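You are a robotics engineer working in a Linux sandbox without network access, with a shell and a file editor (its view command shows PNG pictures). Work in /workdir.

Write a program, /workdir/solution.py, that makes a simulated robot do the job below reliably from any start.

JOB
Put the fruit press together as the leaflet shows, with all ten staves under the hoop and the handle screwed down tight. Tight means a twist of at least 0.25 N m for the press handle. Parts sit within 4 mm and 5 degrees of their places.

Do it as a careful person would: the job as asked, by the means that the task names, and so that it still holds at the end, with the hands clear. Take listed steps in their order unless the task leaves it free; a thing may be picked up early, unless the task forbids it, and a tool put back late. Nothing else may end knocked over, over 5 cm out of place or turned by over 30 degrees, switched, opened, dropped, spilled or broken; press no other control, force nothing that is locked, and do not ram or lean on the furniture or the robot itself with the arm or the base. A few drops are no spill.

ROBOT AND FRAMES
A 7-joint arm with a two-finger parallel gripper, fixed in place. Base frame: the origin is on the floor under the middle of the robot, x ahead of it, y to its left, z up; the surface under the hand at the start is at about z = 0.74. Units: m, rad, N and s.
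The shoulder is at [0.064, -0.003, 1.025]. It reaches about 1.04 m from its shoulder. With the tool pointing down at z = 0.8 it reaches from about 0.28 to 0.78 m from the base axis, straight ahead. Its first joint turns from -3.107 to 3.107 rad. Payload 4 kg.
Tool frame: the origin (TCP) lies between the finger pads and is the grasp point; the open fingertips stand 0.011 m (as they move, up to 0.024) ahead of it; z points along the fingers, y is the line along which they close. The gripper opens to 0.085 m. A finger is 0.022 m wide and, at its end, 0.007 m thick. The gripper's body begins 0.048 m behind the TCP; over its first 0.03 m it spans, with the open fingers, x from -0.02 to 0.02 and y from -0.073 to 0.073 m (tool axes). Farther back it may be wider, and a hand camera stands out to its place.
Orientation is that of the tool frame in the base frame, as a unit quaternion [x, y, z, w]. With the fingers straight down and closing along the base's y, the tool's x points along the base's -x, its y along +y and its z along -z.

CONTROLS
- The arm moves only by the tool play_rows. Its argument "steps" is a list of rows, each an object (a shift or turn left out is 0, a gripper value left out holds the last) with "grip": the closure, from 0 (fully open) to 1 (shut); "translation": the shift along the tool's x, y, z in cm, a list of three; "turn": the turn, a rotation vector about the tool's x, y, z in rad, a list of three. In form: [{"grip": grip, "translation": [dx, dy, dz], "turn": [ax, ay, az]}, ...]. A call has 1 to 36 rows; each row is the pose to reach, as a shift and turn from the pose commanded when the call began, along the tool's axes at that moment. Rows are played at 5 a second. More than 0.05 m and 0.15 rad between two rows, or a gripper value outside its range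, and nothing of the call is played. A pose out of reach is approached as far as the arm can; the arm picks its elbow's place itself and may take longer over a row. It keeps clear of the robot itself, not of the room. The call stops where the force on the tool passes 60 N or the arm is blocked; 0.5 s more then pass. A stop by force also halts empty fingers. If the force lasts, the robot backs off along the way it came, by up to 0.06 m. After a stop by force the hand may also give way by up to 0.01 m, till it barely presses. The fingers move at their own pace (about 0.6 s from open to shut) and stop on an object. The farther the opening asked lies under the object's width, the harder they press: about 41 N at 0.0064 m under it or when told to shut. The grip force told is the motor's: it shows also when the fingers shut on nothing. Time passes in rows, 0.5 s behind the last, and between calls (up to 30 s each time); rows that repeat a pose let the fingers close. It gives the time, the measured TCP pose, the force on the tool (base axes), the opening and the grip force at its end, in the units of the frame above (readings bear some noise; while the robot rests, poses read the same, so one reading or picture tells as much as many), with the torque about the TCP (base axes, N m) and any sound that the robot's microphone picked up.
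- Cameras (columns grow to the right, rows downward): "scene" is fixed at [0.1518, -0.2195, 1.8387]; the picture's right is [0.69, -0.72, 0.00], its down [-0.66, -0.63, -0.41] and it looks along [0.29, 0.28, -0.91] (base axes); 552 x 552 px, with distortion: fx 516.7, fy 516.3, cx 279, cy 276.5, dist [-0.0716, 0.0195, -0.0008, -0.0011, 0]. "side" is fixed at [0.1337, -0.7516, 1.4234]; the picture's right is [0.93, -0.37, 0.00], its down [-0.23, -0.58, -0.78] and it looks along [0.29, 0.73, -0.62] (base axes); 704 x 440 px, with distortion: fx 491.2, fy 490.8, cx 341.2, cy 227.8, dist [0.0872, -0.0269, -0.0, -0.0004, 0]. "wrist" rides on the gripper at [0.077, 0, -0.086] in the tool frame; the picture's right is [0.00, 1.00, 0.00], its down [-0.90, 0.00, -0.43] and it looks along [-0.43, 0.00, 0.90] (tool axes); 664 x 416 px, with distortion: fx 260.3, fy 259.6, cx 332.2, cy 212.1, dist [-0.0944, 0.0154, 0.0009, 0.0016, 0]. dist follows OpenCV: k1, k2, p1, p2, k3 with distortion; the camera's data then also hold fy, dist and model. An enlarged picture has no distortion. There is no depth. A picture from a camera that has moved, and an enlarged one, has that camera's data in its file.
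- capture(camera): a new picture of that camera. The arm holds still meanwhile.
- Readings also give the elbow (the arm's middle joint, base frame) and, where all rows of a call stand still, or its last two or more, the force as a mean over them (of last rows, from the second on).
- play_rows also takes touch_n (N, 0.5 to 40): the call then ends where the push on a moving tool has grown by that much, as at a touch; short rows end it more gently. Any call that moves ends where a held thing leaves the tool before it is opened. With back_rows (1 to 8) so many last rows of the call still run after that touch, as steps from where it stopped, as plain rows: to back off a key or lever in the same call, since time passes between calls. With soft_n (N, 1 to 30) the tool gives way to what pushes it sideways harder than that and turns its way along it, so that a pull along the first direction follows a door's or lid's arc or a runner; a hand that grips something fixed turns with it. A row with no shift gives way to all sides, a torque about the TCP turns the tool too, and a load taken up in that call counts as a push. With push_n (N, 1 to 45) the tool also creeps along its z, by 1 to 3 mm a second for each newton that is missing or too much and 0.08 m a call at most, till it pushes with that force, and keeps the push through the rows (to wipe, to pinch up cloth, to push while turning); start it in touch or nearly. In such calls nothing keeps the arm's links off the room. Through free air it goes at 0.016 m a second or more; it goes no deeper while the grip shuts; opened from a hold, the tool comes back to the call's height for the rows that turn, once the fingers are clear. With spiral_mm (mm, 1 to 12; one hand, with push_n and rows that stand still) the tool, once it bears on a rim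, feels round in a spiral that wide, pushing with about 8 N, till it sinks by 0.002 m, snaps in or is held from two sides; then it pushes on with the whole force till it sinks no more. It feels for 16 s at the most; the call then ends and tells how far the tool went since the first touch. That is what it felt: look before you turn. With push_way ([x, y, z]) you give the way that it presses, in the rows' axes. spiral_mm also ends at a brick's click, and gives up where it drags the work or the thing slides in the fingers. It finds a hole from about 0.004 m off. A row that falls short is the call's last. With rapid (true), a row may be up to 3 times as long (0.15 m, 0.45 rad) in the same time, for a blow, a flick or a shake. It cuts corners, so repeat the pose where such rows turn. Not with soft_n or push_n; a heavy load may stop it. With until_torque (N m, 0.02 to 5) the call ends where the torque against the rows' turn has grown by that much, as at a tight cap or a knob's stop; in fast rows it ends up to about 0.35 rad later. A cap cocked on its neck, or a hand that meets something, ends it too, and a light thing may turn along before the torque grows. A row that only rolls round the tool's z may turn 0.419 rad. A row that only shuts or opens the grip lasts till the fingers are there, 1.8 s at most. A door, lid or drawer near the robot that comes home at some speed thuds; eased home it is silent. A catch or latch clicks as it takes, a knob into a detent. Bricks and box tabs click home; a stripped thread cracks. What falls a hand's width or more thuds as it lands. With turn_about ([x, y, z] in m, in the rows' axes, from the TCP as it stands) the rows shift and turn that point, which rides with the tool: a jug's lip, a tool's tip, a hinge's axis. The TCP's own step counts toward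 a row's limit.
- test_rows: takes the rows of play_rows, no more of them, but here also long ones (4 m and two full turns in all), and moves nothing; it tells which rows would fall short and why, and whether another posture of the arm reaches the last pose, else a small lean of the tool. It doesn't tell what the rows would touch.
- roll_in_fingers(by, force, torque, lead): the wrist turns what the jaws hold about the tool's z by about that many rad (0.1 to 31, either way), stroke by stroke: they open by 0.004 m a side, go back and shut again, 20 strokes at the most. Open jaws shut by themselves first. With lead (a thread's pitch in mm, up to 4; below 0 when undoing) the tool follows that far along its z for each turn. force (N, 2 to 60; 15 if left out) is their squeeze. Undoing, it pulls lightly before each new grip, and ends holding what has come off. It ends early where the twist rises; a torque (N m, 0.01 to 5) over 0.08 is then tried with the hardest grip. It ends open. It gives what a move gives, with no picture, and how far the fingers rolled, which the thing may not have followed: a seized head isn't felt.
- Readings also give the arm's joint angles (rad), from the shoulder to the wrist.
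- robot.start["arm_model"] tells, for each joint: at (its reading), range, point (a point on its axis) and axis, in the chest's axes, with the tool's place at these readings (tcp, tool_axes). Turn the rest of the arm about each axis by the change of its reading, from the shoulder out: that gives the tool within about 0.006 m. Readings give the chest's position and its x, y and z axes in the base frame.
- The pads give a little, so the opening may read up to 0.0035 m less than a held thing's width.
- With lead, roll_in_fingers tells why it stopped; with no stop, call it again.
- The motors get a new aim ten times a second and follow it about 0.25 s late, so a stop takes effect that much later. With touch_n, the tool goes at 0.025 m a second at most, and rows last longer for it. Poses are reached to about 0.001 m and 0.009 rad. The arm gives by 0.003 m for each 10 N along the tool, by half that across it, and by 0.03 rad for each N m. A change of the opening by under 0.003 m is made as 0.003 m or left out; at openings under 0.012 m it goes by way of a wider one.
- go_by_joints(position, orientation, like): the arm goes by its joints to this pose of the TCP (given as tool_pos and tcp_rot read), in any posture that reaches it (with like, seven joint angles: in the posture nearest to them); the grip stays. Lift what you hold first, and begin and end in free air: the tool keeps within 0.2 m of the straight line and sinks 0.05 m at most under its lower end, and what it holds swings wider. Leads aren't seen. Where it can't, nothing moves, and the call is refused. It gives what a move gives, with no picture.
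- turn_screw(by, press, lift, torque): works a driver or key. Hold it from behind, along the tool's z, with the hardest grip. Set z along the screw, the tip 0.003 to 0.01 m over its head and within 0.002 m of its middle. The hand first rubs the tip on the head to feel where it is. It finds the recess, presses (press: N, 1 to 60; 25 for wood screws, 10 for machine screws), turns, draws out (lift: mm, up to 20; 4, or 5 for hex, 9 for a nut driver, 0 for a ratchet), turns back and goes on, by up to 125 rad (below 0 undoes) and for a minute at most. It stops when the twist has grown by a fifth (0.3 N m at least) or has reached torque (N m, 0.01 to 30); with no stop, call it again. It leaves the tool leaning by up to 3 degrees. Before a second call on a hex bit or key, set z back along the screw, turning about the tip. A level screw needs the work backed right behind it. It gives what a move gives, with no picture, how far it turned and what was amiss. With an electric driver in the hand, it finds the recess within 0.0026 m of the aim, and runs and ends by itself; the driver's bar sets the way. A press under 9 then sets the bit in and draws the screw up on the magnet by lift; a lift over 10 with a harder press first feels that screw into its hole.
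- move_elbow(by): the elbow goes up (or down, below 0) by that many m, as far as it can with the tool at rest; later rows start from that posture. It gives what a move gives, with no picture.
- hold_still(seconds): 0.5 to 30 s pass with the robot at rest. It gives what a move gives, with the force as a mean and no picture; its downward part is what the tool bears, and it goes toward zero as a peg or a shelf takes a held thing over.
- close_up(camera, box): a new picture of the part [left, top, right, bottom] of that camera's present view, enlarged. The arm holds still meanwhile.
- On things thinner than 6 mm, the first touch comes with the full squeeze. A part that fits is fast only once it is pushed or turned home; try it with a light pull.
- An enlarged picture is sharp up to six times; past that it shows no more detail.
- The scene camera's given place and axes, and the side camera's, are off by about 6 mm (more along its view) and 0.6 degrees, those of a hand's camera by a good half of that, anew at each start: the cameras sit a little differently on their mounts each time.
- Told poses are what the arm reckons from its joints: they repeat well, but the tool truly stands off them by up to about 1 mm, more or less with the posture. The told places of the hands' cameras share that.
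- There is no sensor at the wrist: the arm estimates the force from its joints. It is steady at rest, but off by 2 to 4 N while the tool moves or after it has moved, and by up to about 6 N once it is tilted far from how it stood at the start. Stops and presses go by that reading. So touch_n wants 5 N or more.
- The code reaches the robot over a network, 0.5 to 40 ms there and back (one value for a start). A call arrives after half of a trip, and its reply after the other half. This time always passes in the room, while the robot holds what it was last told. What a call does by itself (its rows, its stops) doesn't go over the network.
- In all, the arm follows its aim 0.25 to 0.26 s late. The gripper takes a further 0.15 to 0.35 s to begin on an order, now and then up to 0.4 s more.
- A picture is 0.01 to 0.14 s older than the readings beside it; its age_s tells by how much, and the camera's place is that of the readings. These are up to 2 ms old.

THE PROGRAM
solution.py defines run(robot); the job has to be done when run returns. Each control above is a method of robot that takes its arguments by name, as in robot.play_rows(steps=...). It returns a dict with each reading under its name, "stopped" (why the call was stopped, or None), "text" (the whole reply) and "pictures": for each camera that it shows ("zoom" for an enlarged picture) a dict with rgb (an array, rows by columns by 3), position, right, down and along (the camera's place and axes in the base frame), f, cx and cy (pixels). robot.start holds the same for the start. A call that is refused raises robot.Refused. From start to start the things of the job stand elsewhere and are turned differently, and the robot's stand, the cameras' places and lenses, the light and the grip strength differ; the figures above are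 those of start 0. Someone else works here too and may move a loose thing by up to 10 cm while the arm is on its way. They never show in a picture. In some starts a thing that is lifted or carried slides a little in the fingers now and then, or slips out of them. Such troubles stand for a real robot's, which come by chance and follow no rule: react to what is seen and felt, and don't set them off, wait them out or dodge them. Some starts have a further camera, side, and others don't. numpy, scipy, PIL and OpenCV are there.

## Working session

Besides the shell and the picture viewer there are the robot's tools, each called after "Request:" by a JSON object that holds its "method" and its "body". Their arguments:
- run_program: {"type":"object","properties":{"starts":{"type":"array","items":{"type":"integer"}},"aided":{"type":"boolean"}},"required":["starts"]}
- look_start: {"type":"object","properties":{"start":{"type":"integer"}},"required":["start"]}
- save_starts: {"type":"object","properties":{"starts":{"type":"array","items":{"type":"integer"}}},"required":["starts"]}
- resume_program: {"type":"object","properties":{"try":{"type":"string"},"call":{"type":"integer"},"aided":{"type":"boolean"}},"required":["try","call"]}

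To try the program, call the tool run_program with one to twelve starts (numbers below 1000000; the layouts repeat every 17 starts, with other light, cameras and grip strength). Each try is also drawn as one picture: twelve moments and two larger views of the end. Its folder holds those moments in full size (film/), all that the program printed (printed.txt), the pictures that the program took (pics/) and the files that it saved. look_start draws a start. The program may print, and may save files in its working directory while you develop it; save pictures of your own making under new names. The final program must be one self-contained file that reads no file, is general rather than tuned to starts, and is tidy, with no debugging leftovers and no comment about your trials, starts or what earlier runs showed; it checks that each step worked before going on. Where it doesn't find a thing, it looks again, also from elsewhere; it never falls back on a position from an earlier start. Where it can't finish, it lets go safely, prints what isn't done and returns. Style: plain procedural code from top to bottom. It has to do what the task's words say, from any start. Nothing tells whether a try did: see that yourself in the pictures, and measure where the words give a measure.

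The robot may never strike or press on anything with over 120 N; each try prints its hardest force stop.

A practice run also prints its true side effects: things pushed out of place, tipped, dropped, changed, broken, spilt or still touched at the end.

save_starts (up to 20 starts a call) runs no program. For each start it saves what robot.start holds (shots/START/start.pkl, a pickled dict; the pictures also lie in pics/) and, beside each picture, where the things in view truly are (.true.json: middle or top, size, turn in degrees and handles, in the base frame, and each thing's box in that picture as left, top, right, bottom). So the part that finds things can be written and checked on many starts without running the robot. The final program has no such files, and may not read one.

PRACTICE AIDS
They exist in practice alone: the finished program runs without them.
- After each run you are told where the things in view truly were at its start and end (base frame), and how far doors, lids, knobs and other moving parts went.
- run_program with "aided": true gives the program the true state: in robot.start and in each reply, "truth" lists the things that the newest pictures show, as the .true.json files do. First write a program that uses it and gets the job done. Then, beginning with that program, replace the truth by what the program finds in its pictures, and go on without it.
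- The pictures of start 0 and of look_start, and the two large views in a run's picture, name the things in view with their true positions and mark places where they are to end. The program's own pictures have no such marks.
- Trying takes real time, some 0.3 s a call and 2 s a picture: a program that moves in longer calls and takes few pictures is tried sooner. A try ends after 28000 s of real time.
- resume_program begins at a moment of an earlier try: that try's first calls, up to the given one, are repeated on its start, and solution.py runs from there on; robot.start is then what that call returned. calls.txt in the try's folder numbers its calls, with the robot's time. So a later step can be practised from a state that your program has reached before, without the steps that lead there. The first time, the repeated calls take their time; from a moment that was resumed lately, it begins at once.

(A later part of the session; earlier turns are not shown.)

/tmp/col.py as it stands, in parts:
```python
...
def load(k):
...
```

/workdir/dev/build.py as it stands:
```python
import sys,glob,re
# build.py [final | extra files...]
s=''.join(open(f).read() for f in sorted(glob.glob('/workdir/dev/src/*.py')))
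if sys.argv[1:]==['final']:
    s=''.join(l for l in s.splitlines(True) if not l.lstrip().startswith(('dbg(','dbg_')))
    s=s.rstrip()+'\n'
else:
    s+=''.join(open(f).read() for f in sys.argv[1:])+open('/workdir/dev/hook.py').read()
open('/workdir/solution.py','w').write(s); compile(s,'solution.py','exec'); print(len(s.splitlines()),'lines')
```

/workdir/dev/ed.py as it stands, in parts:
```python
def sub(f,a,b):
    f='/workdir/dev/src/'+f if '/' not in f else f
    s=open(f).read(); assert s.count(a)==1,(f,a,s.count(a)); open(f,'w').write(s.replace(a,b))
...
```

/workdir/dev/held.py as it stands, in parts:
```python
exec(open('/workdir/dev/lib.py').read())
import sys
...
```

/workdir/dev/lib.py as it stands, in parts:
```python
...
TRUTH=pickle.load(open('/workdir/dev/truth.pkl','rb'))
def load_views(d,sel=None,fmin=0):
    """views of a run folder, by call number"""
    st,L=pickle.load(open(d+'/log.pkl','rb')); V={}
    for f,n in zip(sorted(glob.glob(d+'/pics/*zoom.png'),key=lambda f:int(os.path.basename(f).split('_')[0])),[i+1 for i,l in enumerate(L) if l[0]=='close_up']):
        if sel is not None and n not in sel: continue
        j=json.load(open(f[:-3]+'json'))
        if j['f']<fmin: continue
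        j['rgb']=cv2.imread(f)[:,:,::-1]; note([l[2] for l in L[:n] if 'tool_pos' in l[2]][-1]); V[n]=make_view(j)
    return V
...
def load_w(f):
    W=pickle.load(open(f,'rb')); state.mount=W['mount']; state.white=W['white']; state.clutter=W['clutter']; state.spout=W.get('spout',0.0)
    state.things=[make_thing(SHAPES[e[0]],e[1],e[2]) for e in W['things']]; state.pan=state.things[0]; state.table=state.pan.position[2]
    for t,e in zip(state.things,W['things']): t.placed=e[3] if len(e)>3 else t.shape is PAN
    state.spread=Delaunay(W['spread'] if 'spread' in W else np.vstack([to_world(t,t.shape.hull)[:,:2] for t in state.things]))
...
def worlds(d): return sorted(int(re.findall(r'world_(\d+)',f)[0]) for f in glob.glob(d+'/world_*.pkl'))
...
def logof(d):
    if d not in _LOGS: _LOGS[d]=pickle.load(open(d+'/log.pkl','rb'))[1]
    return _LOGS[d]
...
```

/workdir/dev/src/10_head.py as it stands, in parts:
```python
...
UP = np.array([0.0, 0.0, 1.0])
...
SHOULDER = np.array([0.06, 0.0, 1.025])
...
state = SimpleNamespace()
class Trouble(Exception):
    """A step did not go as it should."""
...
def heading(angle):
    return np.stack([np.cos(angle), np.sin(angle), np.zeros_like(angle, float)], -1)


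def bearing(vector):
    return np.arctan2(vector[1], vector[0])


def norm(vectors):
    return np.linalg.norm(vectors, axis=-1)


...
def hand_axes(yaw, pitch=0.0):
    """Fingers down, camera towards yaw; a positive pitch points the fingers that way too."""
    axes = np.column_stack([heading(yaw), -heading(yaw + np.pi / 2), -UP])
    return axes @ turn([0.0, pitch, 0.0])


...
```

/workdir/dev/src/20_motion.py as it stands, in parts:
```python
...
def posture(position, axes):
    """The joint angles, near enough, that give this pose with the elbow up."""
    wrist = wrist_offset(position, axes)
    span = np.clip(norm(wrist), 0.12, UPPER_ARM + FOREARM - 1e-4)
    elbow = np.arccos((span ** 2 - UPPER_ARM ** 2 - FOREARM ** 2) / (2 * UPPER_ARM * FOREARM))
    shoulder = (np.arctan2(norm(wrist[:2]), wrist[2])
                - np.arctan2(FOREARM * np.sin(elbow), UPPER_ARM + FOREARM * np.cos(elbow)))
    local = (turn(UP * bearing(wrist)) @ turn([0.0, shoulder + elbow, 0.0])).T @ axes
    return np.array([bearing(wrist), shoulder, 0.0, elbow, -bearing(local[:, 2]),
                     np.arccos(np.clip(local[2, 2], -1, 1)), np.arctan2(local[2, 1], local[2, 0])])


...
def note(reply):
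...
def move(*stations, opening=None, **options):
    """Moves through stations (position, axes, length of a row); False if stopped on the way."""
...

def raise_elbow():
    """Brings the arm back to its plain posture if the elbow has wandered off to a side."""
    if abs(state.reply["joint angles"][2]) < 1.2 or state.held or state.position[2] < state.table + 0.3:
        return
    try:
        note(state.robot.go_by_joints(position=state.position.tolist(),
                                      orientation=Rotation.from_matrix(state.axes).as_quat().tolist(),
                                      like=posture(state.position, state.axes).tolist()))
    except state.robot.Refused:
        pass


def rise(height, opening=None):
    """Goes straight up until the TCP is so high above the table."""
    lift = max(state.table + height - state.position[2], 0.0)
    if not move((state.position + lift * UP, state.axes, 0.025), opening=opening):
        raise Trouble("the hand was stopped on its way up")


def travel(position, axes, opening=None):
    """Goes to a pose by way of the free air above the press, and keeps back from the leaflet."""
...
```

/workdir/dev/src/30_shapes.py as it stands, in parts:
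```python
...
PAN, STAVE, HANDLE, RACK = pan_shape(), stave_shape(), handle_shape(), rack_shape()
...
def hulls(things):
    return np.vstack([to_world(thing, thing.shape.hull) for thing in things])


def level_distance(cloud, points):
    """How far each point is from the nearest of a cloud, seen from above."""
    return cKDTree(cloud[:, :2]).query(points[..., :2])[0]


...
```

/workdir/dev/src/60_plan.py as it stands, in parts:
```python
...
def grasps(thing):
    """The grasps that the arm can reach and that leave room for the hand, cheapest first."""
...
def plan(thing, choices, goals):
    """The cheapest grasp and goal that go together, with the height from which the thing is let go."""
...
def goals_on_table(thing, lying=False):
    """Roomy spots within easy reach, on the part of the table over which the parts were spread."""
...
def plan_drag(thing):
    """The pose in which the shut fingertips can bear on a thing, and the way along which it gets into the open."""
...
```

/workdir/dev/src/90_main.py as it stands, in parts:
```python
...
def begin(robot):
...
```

```bash
cd /workdir/dev && cat > /tmp/q1.py <<'E'
exec(open('/workdir/dev/lib.py').read())
L=logof('/workdir/runs/020_start128')
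for i in range(745,min(len(L),772)):
    n,k,e=L[i]
    if 'tool_pos' in e: print(i+1,n,len(k.get('steps',[])),np.array(e['tool_pos']),np.array(e['joint angles']),e.get('stopped'), e['text'][:0])
for i in range(755,764):
    print(i+1, L[i][2]['text'][:700].replace('\n',' | '))
E
python3 /tmp/q1.py; grep -n -E "TROUBLE" ../runs/020_start128/dbg.txt | cut -c1-150
```

```text
748 play_rows 10 [0.515  0.1165 1.1512] [ 0.37   0.014  0.129  1.63  -0.012  0.995  0.014] None 
751 play_rows 10 [0.4037 0.3198 1.1498] [ 0.613  0.021 -0.134  1.627  0.002  0.991  0.002] None 
754 play_rows 10 [0.5598 0.3323 1.0206] [ 0.059  0.464 -0.415  1.621 -0.48   0.644  1.11 ] None 
756 play_rows 11 [0.3904 0.5012 1.0197] [ 1.941  0.637  1.166  1.662 -0.339  0.611 -0.421] None 
758 play_rows 15 [0.3946 0.4899 1.0198] [ 1.915  0.602  1.154  1.677 -0.351  0.618 -0.325] None 
759 play_rows 15 [0.3946 0.4899 1.0195] [ 1.915  0.604  1.154  1.677 -0.351  0.618 -0.326] None 
760 play_rows 15 [0.3946 0.4899 1.0196] [ 1.915  0.604  1.154  1.677 -0.351  0.618 -0.326] None 
763 hold_still 0 [0.3946 0.4899 1.0196] [ 1.915  0.604  1.154  1.677 -0.351  0.618 -0.326] None 
764 play_rows 1 [0.3946 0.4899 1.0196] [ 1.915  0.604  1.154  1.677 -0.351  0.618 -0.326] None 
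767 hold_still 0 [0.3946 0.4899 1.0196] [ 1.915  0.604  1.154  1.677 -0.351  0.618 -0.326] None 
768 play_rows 1 [0.3946 0.4899 1.0196] [ 1.915  0.604  1.154  1.677 -0.351  0.618 -0.326] None 
771 hold_still 0 [0.3946 0.4899 1.0196] [ 1.915  0.604  1.154  1.677 -0.351  0.618 -0.326] None 
772 play_rows 1 [0.3946 0.4899 1.0196] [ 1.915  0.604  1.154  1.677 -0.351  0.618 -0.326] None 
756 t: 1364.9 | tool_pos: [0.3904, 0.5012, 1.0197] | tcp_rot: [0.924, 0.187, 0.328, -0.067] | ft_force: [0.6, 0.8, 1.2] | mean force: [0.46, 0.25, 1.28] | ft_torque: [-0.08, 0.15, -0.14] | width: 0.0849 | grasp_force: 0.1 | joint angles: [1.941, 0.637, 1.166, 1.662, -0.339, 0.611, -0.421] | elbow: [-0.0239, 0.241, 1.3598] | joints allow a turn about the tool's z of: [0.0, -0.175] | chest position: [0.0002, -0.0003, 1.0249] | chest axes: [[1.0, 0.0, 0.0], [0.0, 1.0, 0.0], [0.0, 0.0, 1.0]]
757 3.65 times; it has an f, cx and cy of its own
758 t: 1366.3 | tool_pos: [0.3946, 0.4899, 1.0198] | tcp_rot: [0.923, 0.212, 0.315, -0.062] | ft_force: [0.6, 0.8, 1.1] | ft_torque: [0.02, 0.14, -0.28] | width: 0.0849 | grasp_force: 0.0 | joint angles: [1.915, 0.602, 1.154, 1.677, -0.351, 0.618, -0.325] | elbow: [-0.0141, 0.2318, 1.3679] | out of reach, approached as far as the arm can: row 3 (row 3: the arm would meet the robot's body; short by 0.014 m and 0.07 rad) | joints allow a turn about the tool's z of: [0.175, 0.0] | chest position: [0.0002, -0.0003, 1.0249] | chest axes: [[1.0, 0.0, 0.0], [0.0, 1.0, 0.0], [0.0, 0.0, 1.0]]
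759 t: 1367.4 | tool_pos: [0.3946, 0.4899, 1.0195] | tcp_rot: [0.923, 0.212, 0.316, -0.061] | ft_force: [0.5, 0.8, 1.3] | ft_torque: [0.0, 0.15, -0.28] | width: 0.0849 | grasp_force: 0.0 | joint angles: [1.915, 0.604, 1.154, 1.677, -0.351, 0.618, -0.326] | elbow: [-0.014, 0.233, 1.3679] | out of reach, approached as far as the arm can: row 3 (row 3: the arm would meet the robot's body; short by 0.024 m and 0.122 rad) | joints allow a turn about the tool's z of: [0.175, 0.0] | chest position: [0.0002, -0.0003, 1.0249] | chest axes: [[1.0, 0.0, 0.0], [0.0, 1.0, 0.0], [0.0, 0.0, 1.0]]
760 t: 1368.5 | tool_pos: [0.3946, 0.4899, 1.0196] | tcp_rot: [0.923, 0.212, 0.316, -0.061] | ft_force: [0.7, 0.7, 1.1] | ft_torque: [0.02, 0.16, -0.27] | width: 0.0849 | grasp_force: 0.0 | joint angles: [1.915, 0.604, 1.154, 1.677, -0.351, 0.618, -0.326] | elbow: [-0.014, 0.2321, 1.368] | out of reach, approached as far as the arm can: row 3 (row 3: the arm would meet the robot's body; short by 0.024 m and 0.122 rad) | joints allow a turn about the tool's z of: [0.175, 0.0] | chest position: [0.0002, -0.0003, 1.0249] | chest axes: [[1.0, 0.0, 0.0], [0.0, 1.0, 0.0], [0.0, 0.0, 1.0]]
761 taken
762 0.85 times; it has an f, cx and cy of its own
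763 t: 1369.6 | tool_pos: [0.3946, 0.4899, 1.0196] | tcp_rot: [0.923, 0.212, 0.316, -0.061] | ft_force: [0.5, 0.7, 1.3] | mean force: [0.5, 0.83, 1.09] | ft_torque: [0.02, 0.14, -0.28] | width: 0.0849 | grasp_force: 0.0 | joint angles: [1.915, 0.604, 1.154, 1.677, -0.351, 0.618, -0.326] | elbow: [-0.014, 0.2329, 1.3679] | chest position: [0.0002, -0.0003, 1.0249] | chest axes: [[1.0, 0.0, 0.0], [0.0, 1.0, 0.0], [0.0, 0.0, 1.0]]
764 t: 1370.3 | tool_pos: [0.3946, 0.4899, 1.0196] | tcp_rot: [0.923, 0.212, 0.316, -0.061] | ft_force: [0.5, 0.9, 1.0] | ft_torque: [0.0, 0.13, -0.29] | width: 0.0849 | grasp_force: 0.0 | joint angles: [1.915, 0.604, 1.154, 1.677, -0.351, 0.618, -0.326] | elbow: [-0.014, 0.2329, 1.3679] | out of reach, approached as far as the arm can: row 1 (row 1: the arm would meet the robot's body; short by 0.025 m and 0.0 rad) | joints allow a turn about the tool's z of: [0.175, 0.0] | chest position: [0.0002, -0.0003, 1.0249] | chest axes: [[1.0, 0.0, 0.0], [0.0, 1.0, 0.0], [0.0, 0.0, 1.0]]
25: 64 125.6 TROUBLE the pressing disc has slipped from the grip [ 0.6353 -0.1681  0.8112] 0.0 None
58:138 250.4 TROUBLE the block has slipped from the grip [0.4645 0.3738 0.99  ] 0.0 None
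83:199 368.0 TROUBLE no block is to be seen where the hand can get at it [0.3917 0.1564 1.0203] 0.0853 None
100:235 438.6 TROUBLE the block is not where it was seen [0.4405 0.4134 0.8202] 0.0632 None
126:304 563.3 TROUBLE no block is to be seen where the hand can get at it [0.5577 0.011  1.0275] 0.0853 None
151:364 687.4 TROUBLE no block is to be seen where the hand can get at it [0.3907 0.1552 1.0197] 0.0853 None
258:572 1039.4 TROUBLE the stave has slipped from the grip [0.6667 0.4555 1.0439] 0.0 None
284:613 1112.1 TROUBLE the stave has slipped from the grip [0.5835 0.4564 1.0434] 0.0 None
323:678 1225.2 TROUBLE the stave has slipped from the grip [0.3572 0.3802 1.0014] 0.0 None
351:724 1308.5 TROUBLE the stave has slipped from the grip [0.39   0.4097 1.0439] 0.0 None
368:760 1368.5 TROUBLE the arm was stopped on its way [0.3946 0.4899 1.0196] 0.0849 None
369:764 1370.3 TROUBLE the hand was stopped on its way up [0.3946 0.4899 1.0196] 0.0849 None
370:768 1372.1 TROUBLE the hand was stopped on its way up [0.3946 0.4899 1.0196] 0.0849 None
371:772 1373.9 TROUBLE the hand was stopped on its way up [0.3946 0.4899 1.0196] 0.0849 None
372:776 1375.7 TROUBLE the hand was stopped on its way up [0.3946 0.4899 1.0196] 0.0849 None
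```

```bash
cd /workdir/dev; cat > /tmp/q2.py <<'E'
import pickle,glob,numpy as np,re,collections
np.set_printoptions(precision=2,suppress=True,linewidth=200)
for d in sorted(glob.glob('/workdir/runs/01[89]_start*')+glob.glob('/workdir/runs/020_start*')):
    try: L=pickle.load(open(d+'/log.pkl','rb'))[1]
    except Exception as e: print(d,e); continue
    J=np.array([l[2]['joint angles'] for l in L if 'joint angles' in l[2]])
    c=collections.Counter(m for l in L for m in re.findall(r'\(row \d+: ([^;)]*)',l[2]['text']))
    print(d[-12:],len(L),'j3 pct',np.percentile(abs(J[:,2]),[50,90,99,100]),'j1',J[:,0].min(),J[:,0].max(),'gbj',sum(l[0]=='go_by_joints' for l in L),dict(c))
E
python3 /tmp/q2.py; grep -l move_elbow /workdir/runs/*/calls.txt | head
```

```text
018_start110 538 j3 pct [0.37 0.76 1.09 1.25] j1 -0.96 1.428 gbj 0 {}
018_start111 860 j3 pct [0.27 0.59 1.   1.11] j1 -1.019 1.813 gbj 0 {}
018_start112 617 j3 pct [0.19 0.54 1.09 1.31] j1 -1.885 1.117 gbj 1 {}
018_start113 481 j3 pct [0.45 0.85 1.22 1.24] j1 -1.257 0.962 gbj 0 {}
018_start114 607 j3 pct [0.21 0.46 0.87 1.05] j1 -1.127 1.585 gbj 0 {}
018_start115 444 j3 pct [0.31 0.91 1.22 1.22] j1 -1.639 1.74 gbj 0 {}
019_start116 398 j3 pct [0.33 0.63 0.78 0.84] j1 -1.349 0.492 gbj 0 {}
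019_start117 458 j3 pct [0.29 0.78 1.13 1.19] j1 -1.312 1.62 gbj 0 {}
019_start118 433 j3 pct [0.72 1.06 1.31 1.38] j1 -1.175 1.061 gbj 0 {}
019_start119 400 j3 pct [0.23 0.6  0.89 0.9 ] j1 -1.059 1.274 gbj 0 {}
019_start120 405 j3 pct [0.23 0.73 0.89 0.9 ] j1 -1.164 0.949 gbj 0 {}
019_start121 401 j3 pct [0.18 0.64 0.8  0.8 ] j1 -1.546 0.822 gbj 0 {}
019_start122 439 j3 pct [0.21 0.73 0.89 1.05] j1 -1.023 1.15 gbj 0 {}
019_start123 452 j3 pct [0.56 0.98 1.23 1.34] j1 -1.799 1.424 gbj 1 {}
019_start124 427 j3 pct [0.24 0.69 0.87 0.89] j1 -1.269 0.867 gbj 0 {}
020_start125 798 j3 pct [0.42 0.87 1.23 1.48] j1 -1.47 1.838 gbj 0 {}
020_start126 1026 j3 pct [0.34 0.84 1.14 1.44] j1 -1.466 1.749 gbj 1 {}
020_start127 444 j3 pct [0.28 0.75 1.55 1.74] j1 -1.056 3.065 gbj 1 {'joint 1 at its end (1 is at the shoulder': 1}
020_start128 784 j3 pct [0.29 0.87 1.17 1.29] j1 -1.026 1.941 gbj 2 {"the arm would meet the robot's body": 10}
020_start129 756 j3 pct [0.53 0.99 1.3  1.38] j1 -1.791 1.82 gbj 2 {}
020_start130 636 j3 pct [0.32 0.86 1.21 1.41] j1 -1.035 1.318 gbj 1 {}
020_start131 1054 j3 pct [0.32 0.85 1.19 1.44] j1 -1.243 1.665 gbj 1 {}
020_start132 834 j3 pct [0.39 0.85 1.28 2.39] j1 -1.934 1.85 gbj 3 {}
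```

```bash
cd /workdir/dev && cat > /workdir/solution.py <<'E'
import numpy as np
def show(tag,r): print(tag, r['t'], r['tool_pos'], r['joint angles'], r['elbow'], r['stopped'], [x for x in r['text'].split('\n') if 'reach' in x or 'elbow' in x[6:] or 'went' in x])
def run(robot):
    r=robot.go_by_joints(position=[0.3946,0.4899,1.0196],orientation=[0.923,0.212,0.316,-0.061],like=[1.85,0.58,1.1,1.677,-0.351,0.618,-0.326]); show('gbj',r)
    r=robot.move_elbow(by=0.3); show('elbow',r); print(r['text'])
    r=robot.move_elbow(by=0.3); show('elbow',r)
    r=robot.move_elbow(by=-0.05); show('elbow',r)
    r=robot.move_elbow(by=0.05); show('elbow',r)
    r=robot.go_by_joints(position=[0.45,0.0,0.95],orientation=[1,0,0,0],like=[1.2,0.58,1.3,1.677,-0.351,0.618,-0.326]); show('gbj',r)
    r=robot.move_elbow(by=0.3); show('elbow',r)
    r=robot.move_elbow(by=0.3); show('elbow',r)
E
echo ok
```

```text
ok
```

Request:
{"method": "run_program", "body": {"starts": [128]}}

```text
start 128: the program crashed; ended at 0 s after 1 calls; force stops 0; side effects: none; picture: runs/021_start128/film.png
truly, at the start (base frame, m): oak stave middle [0.587, 0.2, 0.787], turned -4.0 degrees; oak stave middle [0.699, 0.477, 0.787], turned 119.0 degrees; oak stave middle [0.683, 0.245, 0.787], turned 85.0 degrees; oak stave middle [0.525, 0.598, 0.787], turned 114.0 degrees; oak stave middle [0.673, 0.529, 0.787], turned 6.0 degrees; oak stave middle [0.42, 0.566, 0.787], turned 68.0 degrees; oak stave middle [0.705, 0.286, 0.787], turned 23.0 degrees; oak stave middle [0.416, 0.666, 0.787], turned -4.0 degrees; oak stave middle [0.687, 0.184, 0.787], turned -31.0 degrees; oak stave middle [0.632, 0.259, 0.787], turned -124.0 degrees; drain plate middle [0.346, -0.128,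 0.749], turned -3.0 degrees; pressing disc middle [0.635, -0.169, 0.754], turned -87.0 degrees; pressure block middle [0.371, 0.273, 0.752], turned 73.0 degrees; pressure block middle [0.35, 0.518, 0.752], turned 14.0 degrees; basket hoop middle [0.766, 0.057, 0.749], turned 174.0 degrees; thrust collar middle [0.499, -0.137, 0.746], turned -77.0 degrees
truly, at the end (base frame, m): oak stave middle [0.587, 0.2, 0.787], turned -4.0 degrees; oak stave middle [0.699, 0.477, 0.787], turned 119.0 degrees; oak stave middle [0.683, 0.245, 0.787], turned 85.0 degrees; oak stave middle [0.525, 0.598, 0.787], turned 114.0 degrees; oak stave middle [0.673, 0.529, 0.787], turned 6.0 degrees; oak stave middle [0.42, 0.566, 0.787], turned 68.0 degrees; oak stave middle [0.705, 0.286, 0.787], turned 23.0 degrees; oak stave middle [0.416, 0.666, 0.787], turned -4.0 degrees; oak stave middle [0.687, 0.184, 0.787], turned -31.0 degrees; oak stave middle [0.632, 0.259, 0.787], turned -124.0 degrees; drain plate middle [0.346, -0.128, 0.749], turned -3.0 degrees; pressing disc middle [0.635, -0.169, 0.754], turned -87.0 degrees; pressure block middle [0.371, 0.273, 0.752], turned 73.0 degrees; pressure block middle [0.35, 0.518, 0.752], turned 14.0 degrees; basket hoop middle [0.766, 0.057, 0.749], turned 174.0 degrees; thrust collar middle [0.499, -0.137, 0.746], turned -77.0 degrees
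Traceback (most recent call last):
  File "solution.py", line 4, in run
    r=robot.go_by_joints(position=[0.3946,0.4899,1.0196],orientation=[0.923,0.212,0.316,-0.061],like=[1.85,0.58,1.1,1.677,-0.351,0.618,-0.326]); show('gbj',r)
Refused: it found no way there; nothing moved
```

```bash
cd /workdir/dev && cat > /tmp/t_elbow.py <<'E'

def show(tag):
    r=state.reply
    print(tag, r['t'], r['tool_pos'], r['joint angles'], r['elbow'], r['stopped'], [x for x in r['text'].split('\n') if 'reach' in x or 'elbow' in x[6:] or 'went' in x])
def run(robot):
    begin(robot)
    travel(np.array([0.39,0.49,1.02]),hand_axes(0.4,0.65)); show('go')
    note(robot.move_elbow(by=-0.06)); show('down'); print(state.reply['text'])
    note(robot.move_elbow(by=0.3)); show('up'); print(state.reply['text'])
    note(robot.move_elbow(by=0.3)); show('up')
    for k in range(3):
        travel(np.array([0.55,0.33,1.02]),hand_axes(1.3,0.65)); show('go')
        travel(np.array([0.39,0.49,1.02]),hand_axes(0.4,0.65)); show('go')
    note(robot.move_elbow(by=0.3)); show('up')
    travel(np.array([0.45,0.0,0.95]),hand_axes(0.0)); show('go')
    note(robot.move_elbow(by=-0.05)); show('down')
    note(robot.move_elbow(by=0.3)); show('up')
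    raise SystemError
E
python3 build.py /tmp/t_elbow.py
```

```text
1597 lines
```

Request:
{"method": "run_program", "body": {"starts": [128], "aided": true}}

```text
start 128: the program crashed; ended at 43 s after 16 calls; force stops 0; side effects: none; picture: runs/022_start128/film.png
truly, at the start (base frame, m): oak stave middle [0.587, 0.2, 0.787], turned -4.0 degrees; oak stave middle [0.699, 0.477, 0.787], turned 119.0 degrees; oak stave middle [0.683, 0.245, 0.787], turned 85.0 degrees; oak stave middle [0.525, 0.598, 0.787], turned 114.0 degrees; oak stave middle [0.673, 0.529, 0.787], turned 6.0 degrees; oak stave middle [0.42, 0.566, 0.787], turned 68.0 degrees; oak stave middle [0.705, 0.286, 0.787], turned 23.0 degrees; oak stave middle [0.416, 0.666, 0.787], turned -4.0 degrees; oak stave middle [0.687, 0.184, 0.787], turned -31.0 degrees; oak stave middle [0.632, 0.259, 0.787], turned -124.0 degrees; drain plate middle [0.346, -0.128, 0.749], turned -3.0 degrees; pressing disc middle [0.635, -0.169, 0.754], turned -87.0 degrees; pressure block middle [0.371, 0.273, 0.752], turned 73.0 degrees; pressure block middle [0.35, 0.518, 0.752], turned 14.0 degrees; basket hoop middle [0.766, 0.057, 0.749], turned 174.0 degrees; thrust collar middle [0.499, -0.137, 0.746], turned -77.0 degrees
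truly, at the end (base frame, m): oak stave middle [0.587, 0.2, 0.787], turned -4.0 degrees; oak stave middle [0.699, 0.477, 0.787], turned 119.0 degrees; oak stave middle [0.683, 0.245, 0.787], turned 85.0 degrees; oak stave middle [0.525, 0.598, 0.787], turned 114.0 degrees; oak stave middle [0.673, 0.529, 0.787], turned 6.0 degrees; oak stave middle [0.42, 0.566, 0.787], turned 68.0 degrees; oak stave middle [0.705, 0.286, 0.787], turned 23.0 degrees; oak stave middle [0.416, 0.666, 0.787], turned -4.0 degrees; oak stave middle [0.687, 0.184, 0.787], turned -31.0 degrees; oak stave middle [0.632, 0.259, 0.787], turned -124.0 degrees; drain plate middle [0.346, -0.128, 0.749], turned -3.0 degrees; pressing disc middle [0.635, -0.169, 0.754], turned -87.0 degrees; pressure block middle [0.371, 0.273, 0.752], turned 73.0 degrees; pressure block middle [0.35, 0.518, 0.752], turned 14.0 degrees; basket hoop middle [0.766, 0.057, 0.749], turned 174.0 degrees; thrust collar middle [0.499, -0.137, 0.746], turned -77.0 degrees
0.0, 1.0, 0.0], [0.0, 0.0, 1.0]]
up 12.2 [0.3895, 0.4898, 1.0207] [0.904, 0.45, -0.445, 1.627, 0.939, 0.876, -1.415] [0.176, 0.1381, 1.4049] None ['out of reach, approached as far as the arm can: row 1']
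t: 12.2
tool_pos: [0.3895, 0.4898, 1.0207]
tcp_rot: [0.929, 0.188, 0.313, -0.062]
ft_force: [0.3, -0.2, 0.7]
ft_torque: [-0.04, 0.0, -0.08]
width: 0.0853
grasp_force: 0.1
joint angles: [0.904, 0.45, -0.445, 1.627, 0.939, 0.876, -1.415]
elbow: [0.176, 0.1381, 1.4049]
out of reach, approached as far as the arm can: row 1
chest position: [0.0002, -0.0003, 1.0249]
chest axes: [[1.0, 0.0, 0.0], [0.0, 1.0, 0.0], [0.0, 0.0, 1.0]]
up 13.6 [0.3894, 0.4899, 1.0205] [1.105, 0.415, -0.148, 1.634, 0.784, 0.785, -1.311] [0.1412, 0.148, 1.4102] None ['out of reach, approached as far as the arm can: row 1']
go 16.7 [0.5501, 0.3291, 1.0196] [-0.379, 0.873, -1.393, 1.555, 0.667, 0.813, 0.326] [0.3519, -0.1278, 1.3001] None []
go 19.8 [0.3909, 0.4912, 1.0206] [1.175, 0.414, -0.049, 1.632, 0.735, 0.761, -1.279] [0.1299, 0.154, 1.4099] None []
go 22.8 [0.5499, 0.3299, 1.02] [-0.365, 0.845, -1.346, 1.543, 0.602, 0.806, 0.37] [0.346, -0.12, 1.3092] None []
go 26.0 [0.3898, 0.4908, 1.0196] [1.255, 0.405, 0.068, 1.646, 0.667, 0.719, -1.229] [0.1171, 0.1571, 1.411] None []
go 29.1 [0.55, 0.3284, 1.021] [-0.367, 0.824, -1.328, 1.553, 0.585, 0.789, 0.38] [0.341, -0.1191, 1.3151] None []
go 32.2 [0.3894, 0.4907, 1.0206] [1.3, 0.407, 0.131, 1.641, 0.625, 0.714, -1.196] [0.1102, 0.159, 1.4111] None []
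up 33.1 [0.3895, 0.4905, 1.0203] [1.299, 0.407, 0.129, 1.642, 0.625, 0.714, -1.194] [0.1102, 0.159, 1.4111] None ['out of reach, approached as far as the arm can: row 1']
go 38.3 [0.4497, -0.0004, 0.9491] [0.096, 0.3, 0.134, 1.836, -0.052, 1.011, 0.054] [0.185, 0.0072, 1.4269] None []
down 41.3 [0.4501, -0.0002, 0.9498] [0.883, 0.576, 1.349, 1.861, -0.607, 1.211, 0.661] [0.2169, 0.1749, 1.374] None []
up 43.3 [0.4501, -0.0004, 0.9499] [0.522, 0.34, 0.698, 1.85, -0.257, 1.042, 0.274] [0.1889, 0.0662, 1.42] None ['out of reach, approached as far as the arm can: row 1']
real 54 cpu 0 MB 88
Traceback (most recent call last):
  File "solution.py", line 1594, in run
    _run(_Spy(robot))
    ~~~~^^^^^^^^^^^^^
  File "solution.py", line 1551, in run
    raise SystemError
SystemError
```

```bash
cd /workdir/dev && cat > /tmp/q3.py <<'E'
exec(open('/workdir/dev/lib.py').read())
np.set_printoptions(precision=2)
for d,key in (('020_start127',0),('020_start132',2)):
    L=logof('/workdir/runs/'+d)
    I=[i for i,l in enumerate(L) if 'joint angles' in l[2]]
    m=max(range(len(I)),key=lambda k:abs(L[I[k]][2]['joint angles'][key]))
    for i in I[m-7:m+5]:
        n,k,e=L[i]
        print(i+1,n,len(k.get('steps',[])),e['t'],np.array(e['tool_pos']),np.array(e['joint angles']),np.array(e['elbow']))
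    print()
E
python3 /tmp/q3.py
```

```text
(no output)
```

```bash
cd /workdir/dev && python3 /tmp/q3.py; echo rc $?; sed -i 's/I\[m-7:m+5\]/I[max(m-7,0):m+5]/' /tmp/q3.py; sed -i 's/for d,key in/for d,KEY in/; s/\[key\]/[KEY]/' /tmp/q3.py; python3 /tmp/q3.py; echo rc $?; cat /tmp/q3.py; ls ../runs/020_start127 | head -20
```

```text
rc 0
1 hold_still 0 1.1 [0.5  0.   1.07] [ 2.33 -0.76  1.53  1.44  0.77  1.7   2.44] [ 0.27 -0.2   1.33]
2 play_rows 1 1.8 [0.5  0.   1.07] [ 2.33 -0.76  1.53  1.44  0.77  1.7   2.44] [ 0.27 -0.2   1.33]
3 play_rows 20 6.7 [0.3  0.3  1.15] [ 3.06 -0.39  1.74  1.36  0.39  1.69 -0.37] [0.21 0.   1.42]
4 play_rows 1 7.4 [0.3  0.3  1.15] [ 3.06 -0.39  1.74  1.36  0.39  1.69 -0.37] [0.21 0.   1.42]
5 go_by_joints 0 13.7 [0.3  0.3  1.15] [ 0.88  0.17 -0.01  1.33  0.    1.63  0.  ] [0.11 0.05 1.44]
8 play_rows 10 16.2 [0.43 0.12 1.15] [ 0.48  0.18  0.24  1.33 -0.05  1.64  0.05] [0.13 0.03 1.44]
11 play_rows 10 18.9 [ 0.43 -0.12  1.15] [ 0.08  0.19  0.5   1.33 -0.09  1.64  0.1 ] [0.14 0.   1.44]

1 hold_still 0 1.0 [0.38 0.01 1.13] [-1.93 -0.46 -1.28  1.56 -0.45  1.71 -2.52] [0.12 0.18 1.4 ]
2 play_rows 1 1.7 [0.38 0.01 1.13] [-1.93 -0.46 -1.28  1.56 -0.45  1.71 -2.52] [0.12 0.18 1.4 ]
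3 play_rows 20 6.3 [0.37 0.19 1.14] [-1.77 -0.23 -2.    1.41 -0.21  1.64 -0.97] [0.07 0.1  1.43]
4 play_rows 14 9.6 [0.3  0.31 1.15] [-1.74 -0.23 -2.39  1.31 -0.16  1.65  0.22] [0.06 0.1  1.43]
5 go_by_joints 0 16.9 [0.3  0.31 1.15] [ 0.88  0.18 -0.03  1.32  0.01  1.63 -0.01] [0.11 0.05 1.44]
8 play_rows 10 19.5 [0.43 0.12 1.15] [ 0.47  0.18  0.23  1.32 -0.04  1.64  0.06] [0.13 0.03 1.44]
11 play_rows 10 22.1 [ 0.43 -0.11  1.15] [ 0.07  0.18  0.48  1.34 -0.08  1.64  0.09] [0.14 0.   1.44]
14 play_rows 10 24.7 [ 0.3  -0.31  1.15] [-0.3   0.2   0.79  1.35 -0.14  1.64  0.16] [ 0.14 -0.03  1.44]

rc 0
exec(open('/workdir/dev/lib.py').read())
np.set_printoptions(precision=2)
for d,KEY in (('020_start127',0),('020_start132',2)):
    L=logof('/workdir/runs/'+d)
    I=[i for i,l in enumerate(L) if 'joint angles' in l[2]]
    m=max(range(len(I)),key=lambda k:abs(L[I[k]][2]['joint angles'][KEY]))
    for i in I[max(m-7,0):m+5]:
        n,k,e=L[i]
        print(i+1,n,len(k.get('steps',[])),e['t'],np.array(e['tool_pos']),np.array(e['joint angles']),np.array(e['elbow']))
    print()
calls.txt
dbg.txt
film
film.png
log.pkl
pics
printed.txt
solution.py
states.pkl
world_137.pkl
world_178.pkl
world_244.pkl
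world_272.pkl
world_300.pkl
world_328.pkl
world_356.pkl
world_384.pkl
world_41.pkl
world_412.pkl
world_440.pkl
```

```bash
cd /workdir/dev && cat > /tmp/q4.py <<'E'
exec(open('/workdir/dev/lib.py').read())
print(type(TRUTH), list(TRUTH)[:3] if isinstance(TRUTH,dict) else len(TRUTH))
T=TRUTH[0]; print(T[0] if isinstance(T,list) else T)
np.set_printoptions(precision=2)
for k in range(17):
    P=np.array([e['centre'] for e in TRUTH[k]]); r=norm((P-SHOULDER)[:,:2]); i=np.argsort(-r)[:3]
    print(k,P.min(0)[:2],P.max(0)[:2],[(TRUTH[k][j]['name'][-5:],round(r[j],2)) for j in i], 'min r',round(r.min(),2))
E
python3 /tmp/q4.py; grep -h "not where it was seen" ../runs/01[5-9]*/dbg.txt ../runs/020*/dbg.txt | cut -c1-100; cat /tmp/p5.py
```

```text
<class 'dict'> [0, 1, 2]
{'name': 'oak stave', 'centre': [0.476, 0.119, 0.787], 'size': [0.012, 0.032, 0.095], 'yaw': -102.0, 'tilt': 0, 'foot_top_z': [0.74, 0.835], 'box': [262, 257, 277, 285]}
0 [ 0.27 -0.34] [0.76 0.48] [('stave', np.float64(0.77)), (' hoop', np.float64(0.7)), (' disc', np.float64(0.67))] min r 0.27
1 [ 0.31 -0.45] [0.78 0.51] [('block', np.float64(0.79)), ('stave', np.float64(0.73)), (' hoop', np.float64(0.73))] min r 0.28
2 [ 0.36 -0.42] [0.83 0.41] [(' hoop', np.float64(0.8)), ('stave', np.float64(0.78)), (' disc', np.float64(0.74))] min r 0.3
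3 [ 0.34 -0.45] [0.82 0.55] [(' hoop', np.float64(0.78)), ('block', np.float64(0.78)), ('stave', np.float64(0.74))] min r 0.37
4 [ 0.37 -0.41] [0.87 0.55] [(' hoop', np.float64(0.81)), ('stave', np.float64(0.78)), (' disc', np.float64(0.72))] min r 0.37
5 [ 0.34 -0.47] [0.8  0.48] [('stave', np.float64(0.78)), (' hoop', np.float64(0.75)), (' disc', np.float64(0.74))] min r 0.28
6 [ 0.37 -0.34] [0.81 0.49] [('stave', np.float64(0.8)), (' hoop', np.float64(0.75)), ('stave', np.float64(0.73))] min r 0.35
7 [ 0.34 -0.42] [0.85 0.51] [(' hoop', np.float64(0.82)), ('block', np.float64(0.81)), ('stave', np.float64(0.76))] min r 0.4
8 [ 0.28 -0.34] [0.78 0.57] [('block', np.float64(0.88)), ('ollar', np.float64(0.75)), ('stave', np.float64(0.74))] min r 0.24
9 [ 0.35 -0.17] [0.77 0.67] [('stave', np.float64(0.81)), ('stave', np.float64(0.8)), ('stave', np.float64(0.76))] min r 0.31
10 [ 0.34 -0.54] [0.79 0.42] [(' hoop', np.float64(0.77)), ('block', np.float64(0.76)), ('stave', np.float64(0.74))] min r 0.32
11 [ 0.35 -0.55] [0.88 0.44] [(' hoop', np.float64(0.85)), ('ollar', np.float64(0.77)), (' disc', np.float64(0.77))] min r 0.31
12 [ 0.32 -0.41] [0.84 0.48] [(' hoop', np.float64(0.79)), ('block', np.float64(0.75)), (' disc', np.float64(0.73))] min r 0.26
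13 [ 0.31 -0.55] [0.9  0.36] [(' hoop', np.float64(0.9)), (' disc', np.float64(0.87)), ('stave', np.float64(0.73))] min r 0.26
14 [ 0.42 -0.45] [0.93 0.35] [(' hoop', np.float64(0.88)), ('ollar', np.float64(0.79)), ('block', np.float64(0.74))] min r 0.36
15 [ 0.34 -0.35] [0.86 0.53] [('stave', np.float64(0.85)), (' hoop', np.float64(0.81)), ('ollar', np.float64(0.77))] min r 0.35
16 [ 0.34 -0.52] [0.87 0.4 ] [(' disc', np.float64(0.84)), (' hoop', np.float64(0.83)), ('block', np.float64(0.74))] min r 0.33
314 518.4 TROUBLE the handle is not where it was seen [0.774  0.0997 0.8153] 0.044 None
334 545.6 TROUBLE the handle is not where it was seen [0.3724 0.2267 0.8122] 0.0441 None
 60 123.8 TROUBLE the pressing disc is not where it was seen [ 0.569  -0.3068  0.8195] 0.0511 None
 64 168.8 TROUBLE the pressing disc is not where it was seen [ 0.6824 -0.2738  0.8197] 0.0516 None
199 359.6 TROUBLE the block is not where it was seen [0.369  0.2731 0.8088] 0.0628 None
 44  86.1 TROUBLE the drain plate is not where it was seen [ 0.3834 -0.2966  0.8127] 0.041 None
 44  86.7 TROUBLE the drain plate is not where it was seen [ 0.3795 -0.2793  0.8119] 0.0416 None
 43  84.7 TROUBLE the drain plate is not where it was seen [ 0.4256 -0.2367  0.8124] 0.0415 None
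216 390.0 TROUBLE the block is not where it was seen [0.7206 0.5749 0.8127] 0.0634 None
235 438.6 TROUBLE the block is not where it was seen [0.4405 0.4134 0.8202] 0.0632 None
 96 178.9 TROUBLE the block is not where it was seen [0.6542 0.4552 0.8096] 0.0633 None
exec(open('/workdir/dev/lib.py').read())
for f in sorted(glob.glob('/workdir/dev/case_*.pkl')):
    load_w(f)
    print(f)
    for t in state.things:
        if not t.placed and not stands(t):
            t0=time.time(); G=grasps(t); t1=time.time()
            p=plan(t,G,goals_on_table(t)); t2=time.time()
            q=plan(t,G,goals_on_table(t,lying=True)); t3=time.time(); d=plan_drag(t)
            print(' ',t.shape.name,middle_of(t),t.axes[:,2],len(G),'%.1f %.1f %.1f'%(t1-t0,t2-t1,time.time()-t3), p and (round(p.cost,2),p.goal.position,round(lean_of(p.grasp),2),p.gap), q and (round(q.cost,2),q.goal.position), d and (d[1],lean_of(d[0])))
```

View /workdir/runs/020_start127/film.png

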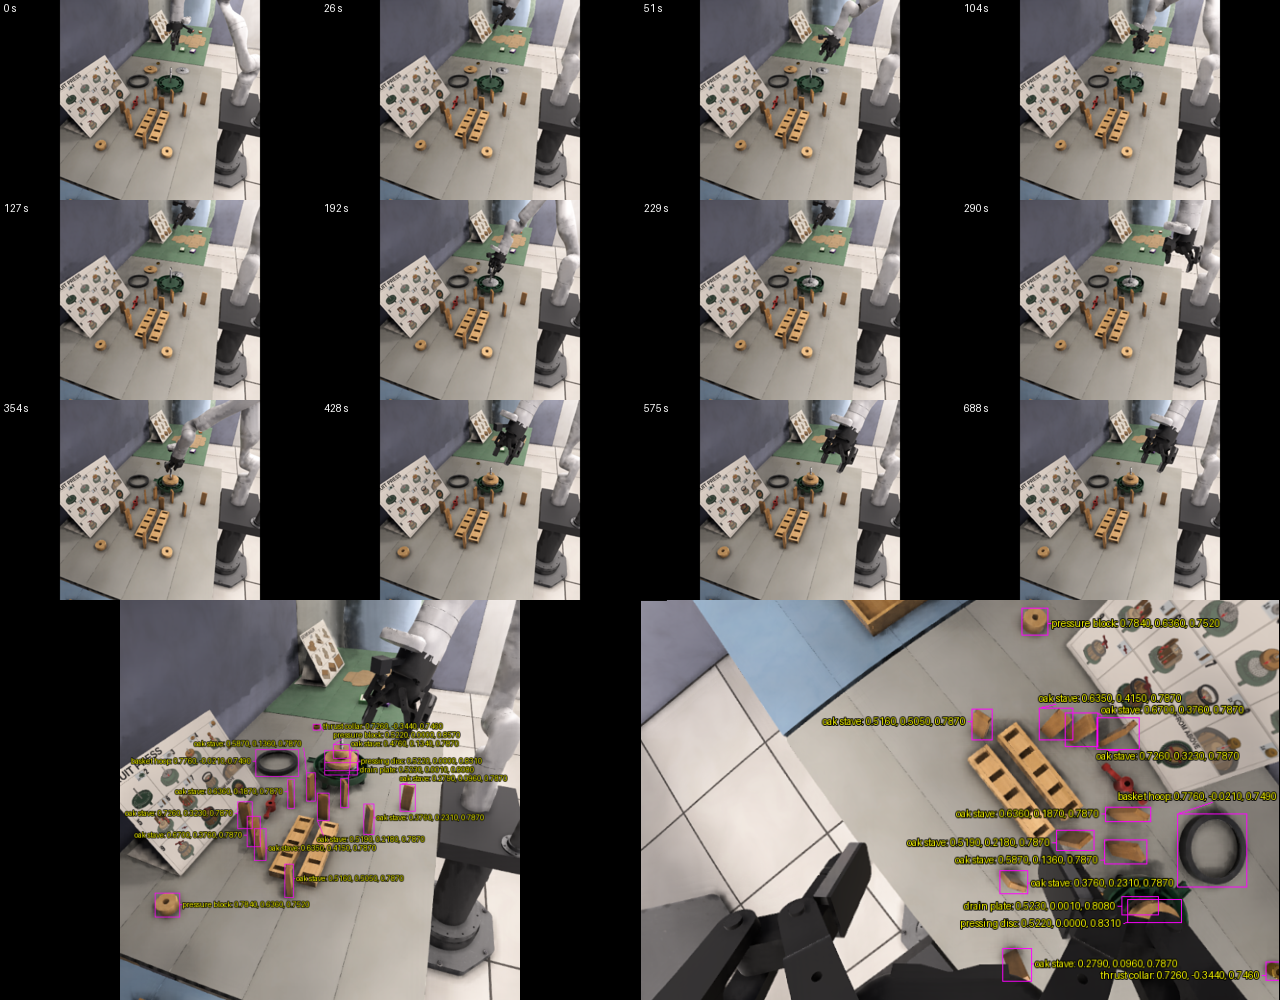

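```bash
cd /workdir/dev && cat ed.py && python3 - <<'E'
exec(open('ed.py').read())
sub('src/20_motion.py','''def raise_elbow():
    """Brings the arm back to its plain posture if the elbow has wandered off to a side."""
    if abs(state.reply["joint angles"][2]) < 1.2 or state.held or state.position[2] < state.table + 0.3:
        return
    try:
        note(state.robot.go_by_joints(position=state.position.tolist(),
                                      orientation=Rotation.from_matrix(state.axes).as_quat().tolist(),
                                      like=posture(state.position, state.axes).tolist()))
    except state.robot.Refused:
        pass


def rise(height, opening=None):
    """Goes straight up until the TCP is so high above the table."""
    lift = max(state.table + height - state.position[2], 0.0)
    if not move((state.position + lift * UP, state.axes, 0.025), opening=opening):
        raise Trouble("the hand was stopped on its way up")
''','''def arm_roll():
    return abs(state.reply["joint angles"][2])


def raise_elbow(limit):
    """Brings the arm back towards its plain posture if the upper arm has rolled past a limit."""
    with suppress(state.robot.Refused):
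        if arm_roll() > limit:
            note(state.robot.move_elbow(by=0.3))
        if arm_roll() > limit + 0.3 and not state.held and state.position[2] > state.table + 0.3:
            note(state.robot.go_by_joints(position=state.position.tolist(),
                                          orientation=Rotation.from_matrix(state.axes).as_quat().tolist(),
                                          like=posture(state.position, state.axes).tolist()))


def rise(height):
    """Goes straight up until the TCP is so high above the table."""
    for _ in range(3):
        if move((np.r_[state.position[:2], max(state.table + height, state.position[2])], state.axes, 0.025)):
            return
        if state.reply["stopped"]:
            break
        raise_elbow(0.2)
    raise Trouble("the hand was stopped on its way up")
''')
sub('src/20_motion.py','''            raise_elbow()
            return
        if state.reply["stopped"]:
            break
''','''            raise_elbow(0.9)
            return
        if state.reply["stopped"]:
            break
        raise_elbow(0.2)
''')
E
grep -n "rise(" src/*.py; cat > /tmp/q5.py <<'E'
exec(open('/workdir/dev/lib.py').read())
import sys,copy
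F={}
for d in sorted(glob.glob('/workdir/runs/01[89]_start*')+glob.glob('/workdir/runs/020_start*')):
    F[int(d.split('start')[1])%17]=d+'/world_%d.pkl'%worlds(d)[0]
for k in sorted(F):
    if k%2!=int(sys.argv[1]): continue
    load_w(F[k]); res=[]
    for t in state.things:
        if t.shape in (PAN,RACK): continue
        p0=t.position.copy(); out=bearing(p0-SHOULDER)
        if norm((p0-SHOULDER)[:2])<0.72 and norm((p0-SHOULDER)[:2])>0.36: continue
        if norm((p0-SHOULDER)[:2])<=0.36: out+=np.pi
        for da in (0,-0.8,0.8):
            t.position=p0+0.1*heading(out+da)
            others=np.vstack([state.clutter[state.clutter[:,2]<state.table+t.shape.height+0.02],hulls(o for o in state.things if o is not t)])
            if level_distance(others,hulls([t])).min()<0.005 or t.position[0]<0.2: continue
            G=grasps(t)
            p=plan(t,G,goals_on_table(t))
            if not p:
                d=plan_drag(t)
                print(k,t.shape.name,t.position[:2].round(3),'r',norm((t.position-SHOULDER)[:2]).round(3),len(G),'drag',bool(d),'room %.3f'%level_distance(others,hulls([t])).min(),flush=True)
            res.append(bool(p))
        t.position=p0
    print('layout',k,sum(res),len(res),flush=True)
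E
(python3 /tmp/q5.py 0 > /tmp/q5a.txt & python3 /tmp/q5.py 1 > /tmp/q5b.txt; wait); cat /tmp/q5a.txt /tmp/q5b.txt
```

```text
def sub(f,a,b):
    f='/workdir/dev/src/'+f if '/' not in f else f
    s=open(f).read(); assert s.count(a)==1,(f,a,s.count(a)); open(f,'w').write(s.replace(a,b))
def between(f,a,b,new):
    f='/workdir/dev/src/'+f
    s=open(f).read(); assert s.count(a)==1,(f,a,s.count(a)); i=s.index(a); j=s.index(b,i) if b else len(s); open(f,'w').write(s[:i]+new+s[j:])
src/20_motion.py:114:def rise(height):
src/70_act.py:99:    rise(state.position[2] - state.table + 0.05)
src/70_act.py:142:    rise(state.position[2] - state.table + 0.05)
src/70_act.py:177:    rise(SPINDLE_TOP + 0.125)
src/70_act.py:196:    rise(SPINDLE_TOP + 0.125)
src/70_act.py:246:    rise(hand.position[2] - state.table + 0.03)
0 collar [ 0.223 -0.054] r 0.172 0 drag False room 0.096
0 collar [0.275 0.004] r 0.215 0 drag False room 0.029
layout 0 12 14
layout 2 11 11
layout 4 10 10
layout 6 9 9
8 block [0.802 0.642] r 0.981 0 drag False room 0.046
8 block [0.732 0.676] r 0.954 0 drag False room 0.103
layout 8 8 10
10 stave [ 0.895 -0.069] r 0.838 0 drag False room 0.064
10 stave [0.871 0.005] r 0.811 0 drag False room 0.046
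layout 10 15 17
layout 12 11 11
14 hoop [ 1.031 -0.128] r 0.98 0 drag False room 0.152
14 hoop [ 0.992 -0.195] r 0.952 0 drag False room 0.144
14 hoop [ 1.011 -0.052] r 0.952 0 drag False room 0.095
layout 14 8 11
16 pressing disc [ 0.846 -0.515] r 0.94 0 drag False room 0.198
layout 16 11 12
1 block [0.812 0.412] r 0.857 0 drag False room 0.005
layout 1 18 19
layout 3 12 12
5 hoop [ 0.903 -0.081] r 0.847 25 drag True room 0.053
5 hoop [ 0.866 -0.15 ] r 0.82 40 drag True room 0.062
layout 5 10 12
layout 7 6 6
9 stave [0.75  0.595] r 0.911 0 drag False room 0.045
9 stave [0.68 0.63] r 0.884 0 drag True room 0.042
layout 9 11 13
11 hoop [ 0.972 -0.266] r 0.95 0 drag False room 0.107
layout 11 14 15
13 hoop [ 0.988 -0.382] r 1.003 0 drag False room 0.119
13 hoop [ 0.932 -0.437] r 0.976 0 drag False room 0.101
13 hoop [ 0.987 -0.304] r 0.976 0 drag False room 0.049
13 pressing disc [ 0.804 -0.617] r 0.966 0 drag False room 0.153
13 pressing disc [ 0.735 -0.653] r 0.939 0 drag False room 0.213
13 pressing disc [ 0.826 -0.542] r 0.939 0 drag False room 0.075
13 stave [ 0.214 -0.052] r 0.163 0 drag True room 0.046
layout 13 2 9
15 stave [0.803 0.59 ] r 0.948 0 drag False room 0.045
15 stave [0.734 0.627] r 0.921 0 drag False room 0.068
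layout 15 13 15
```

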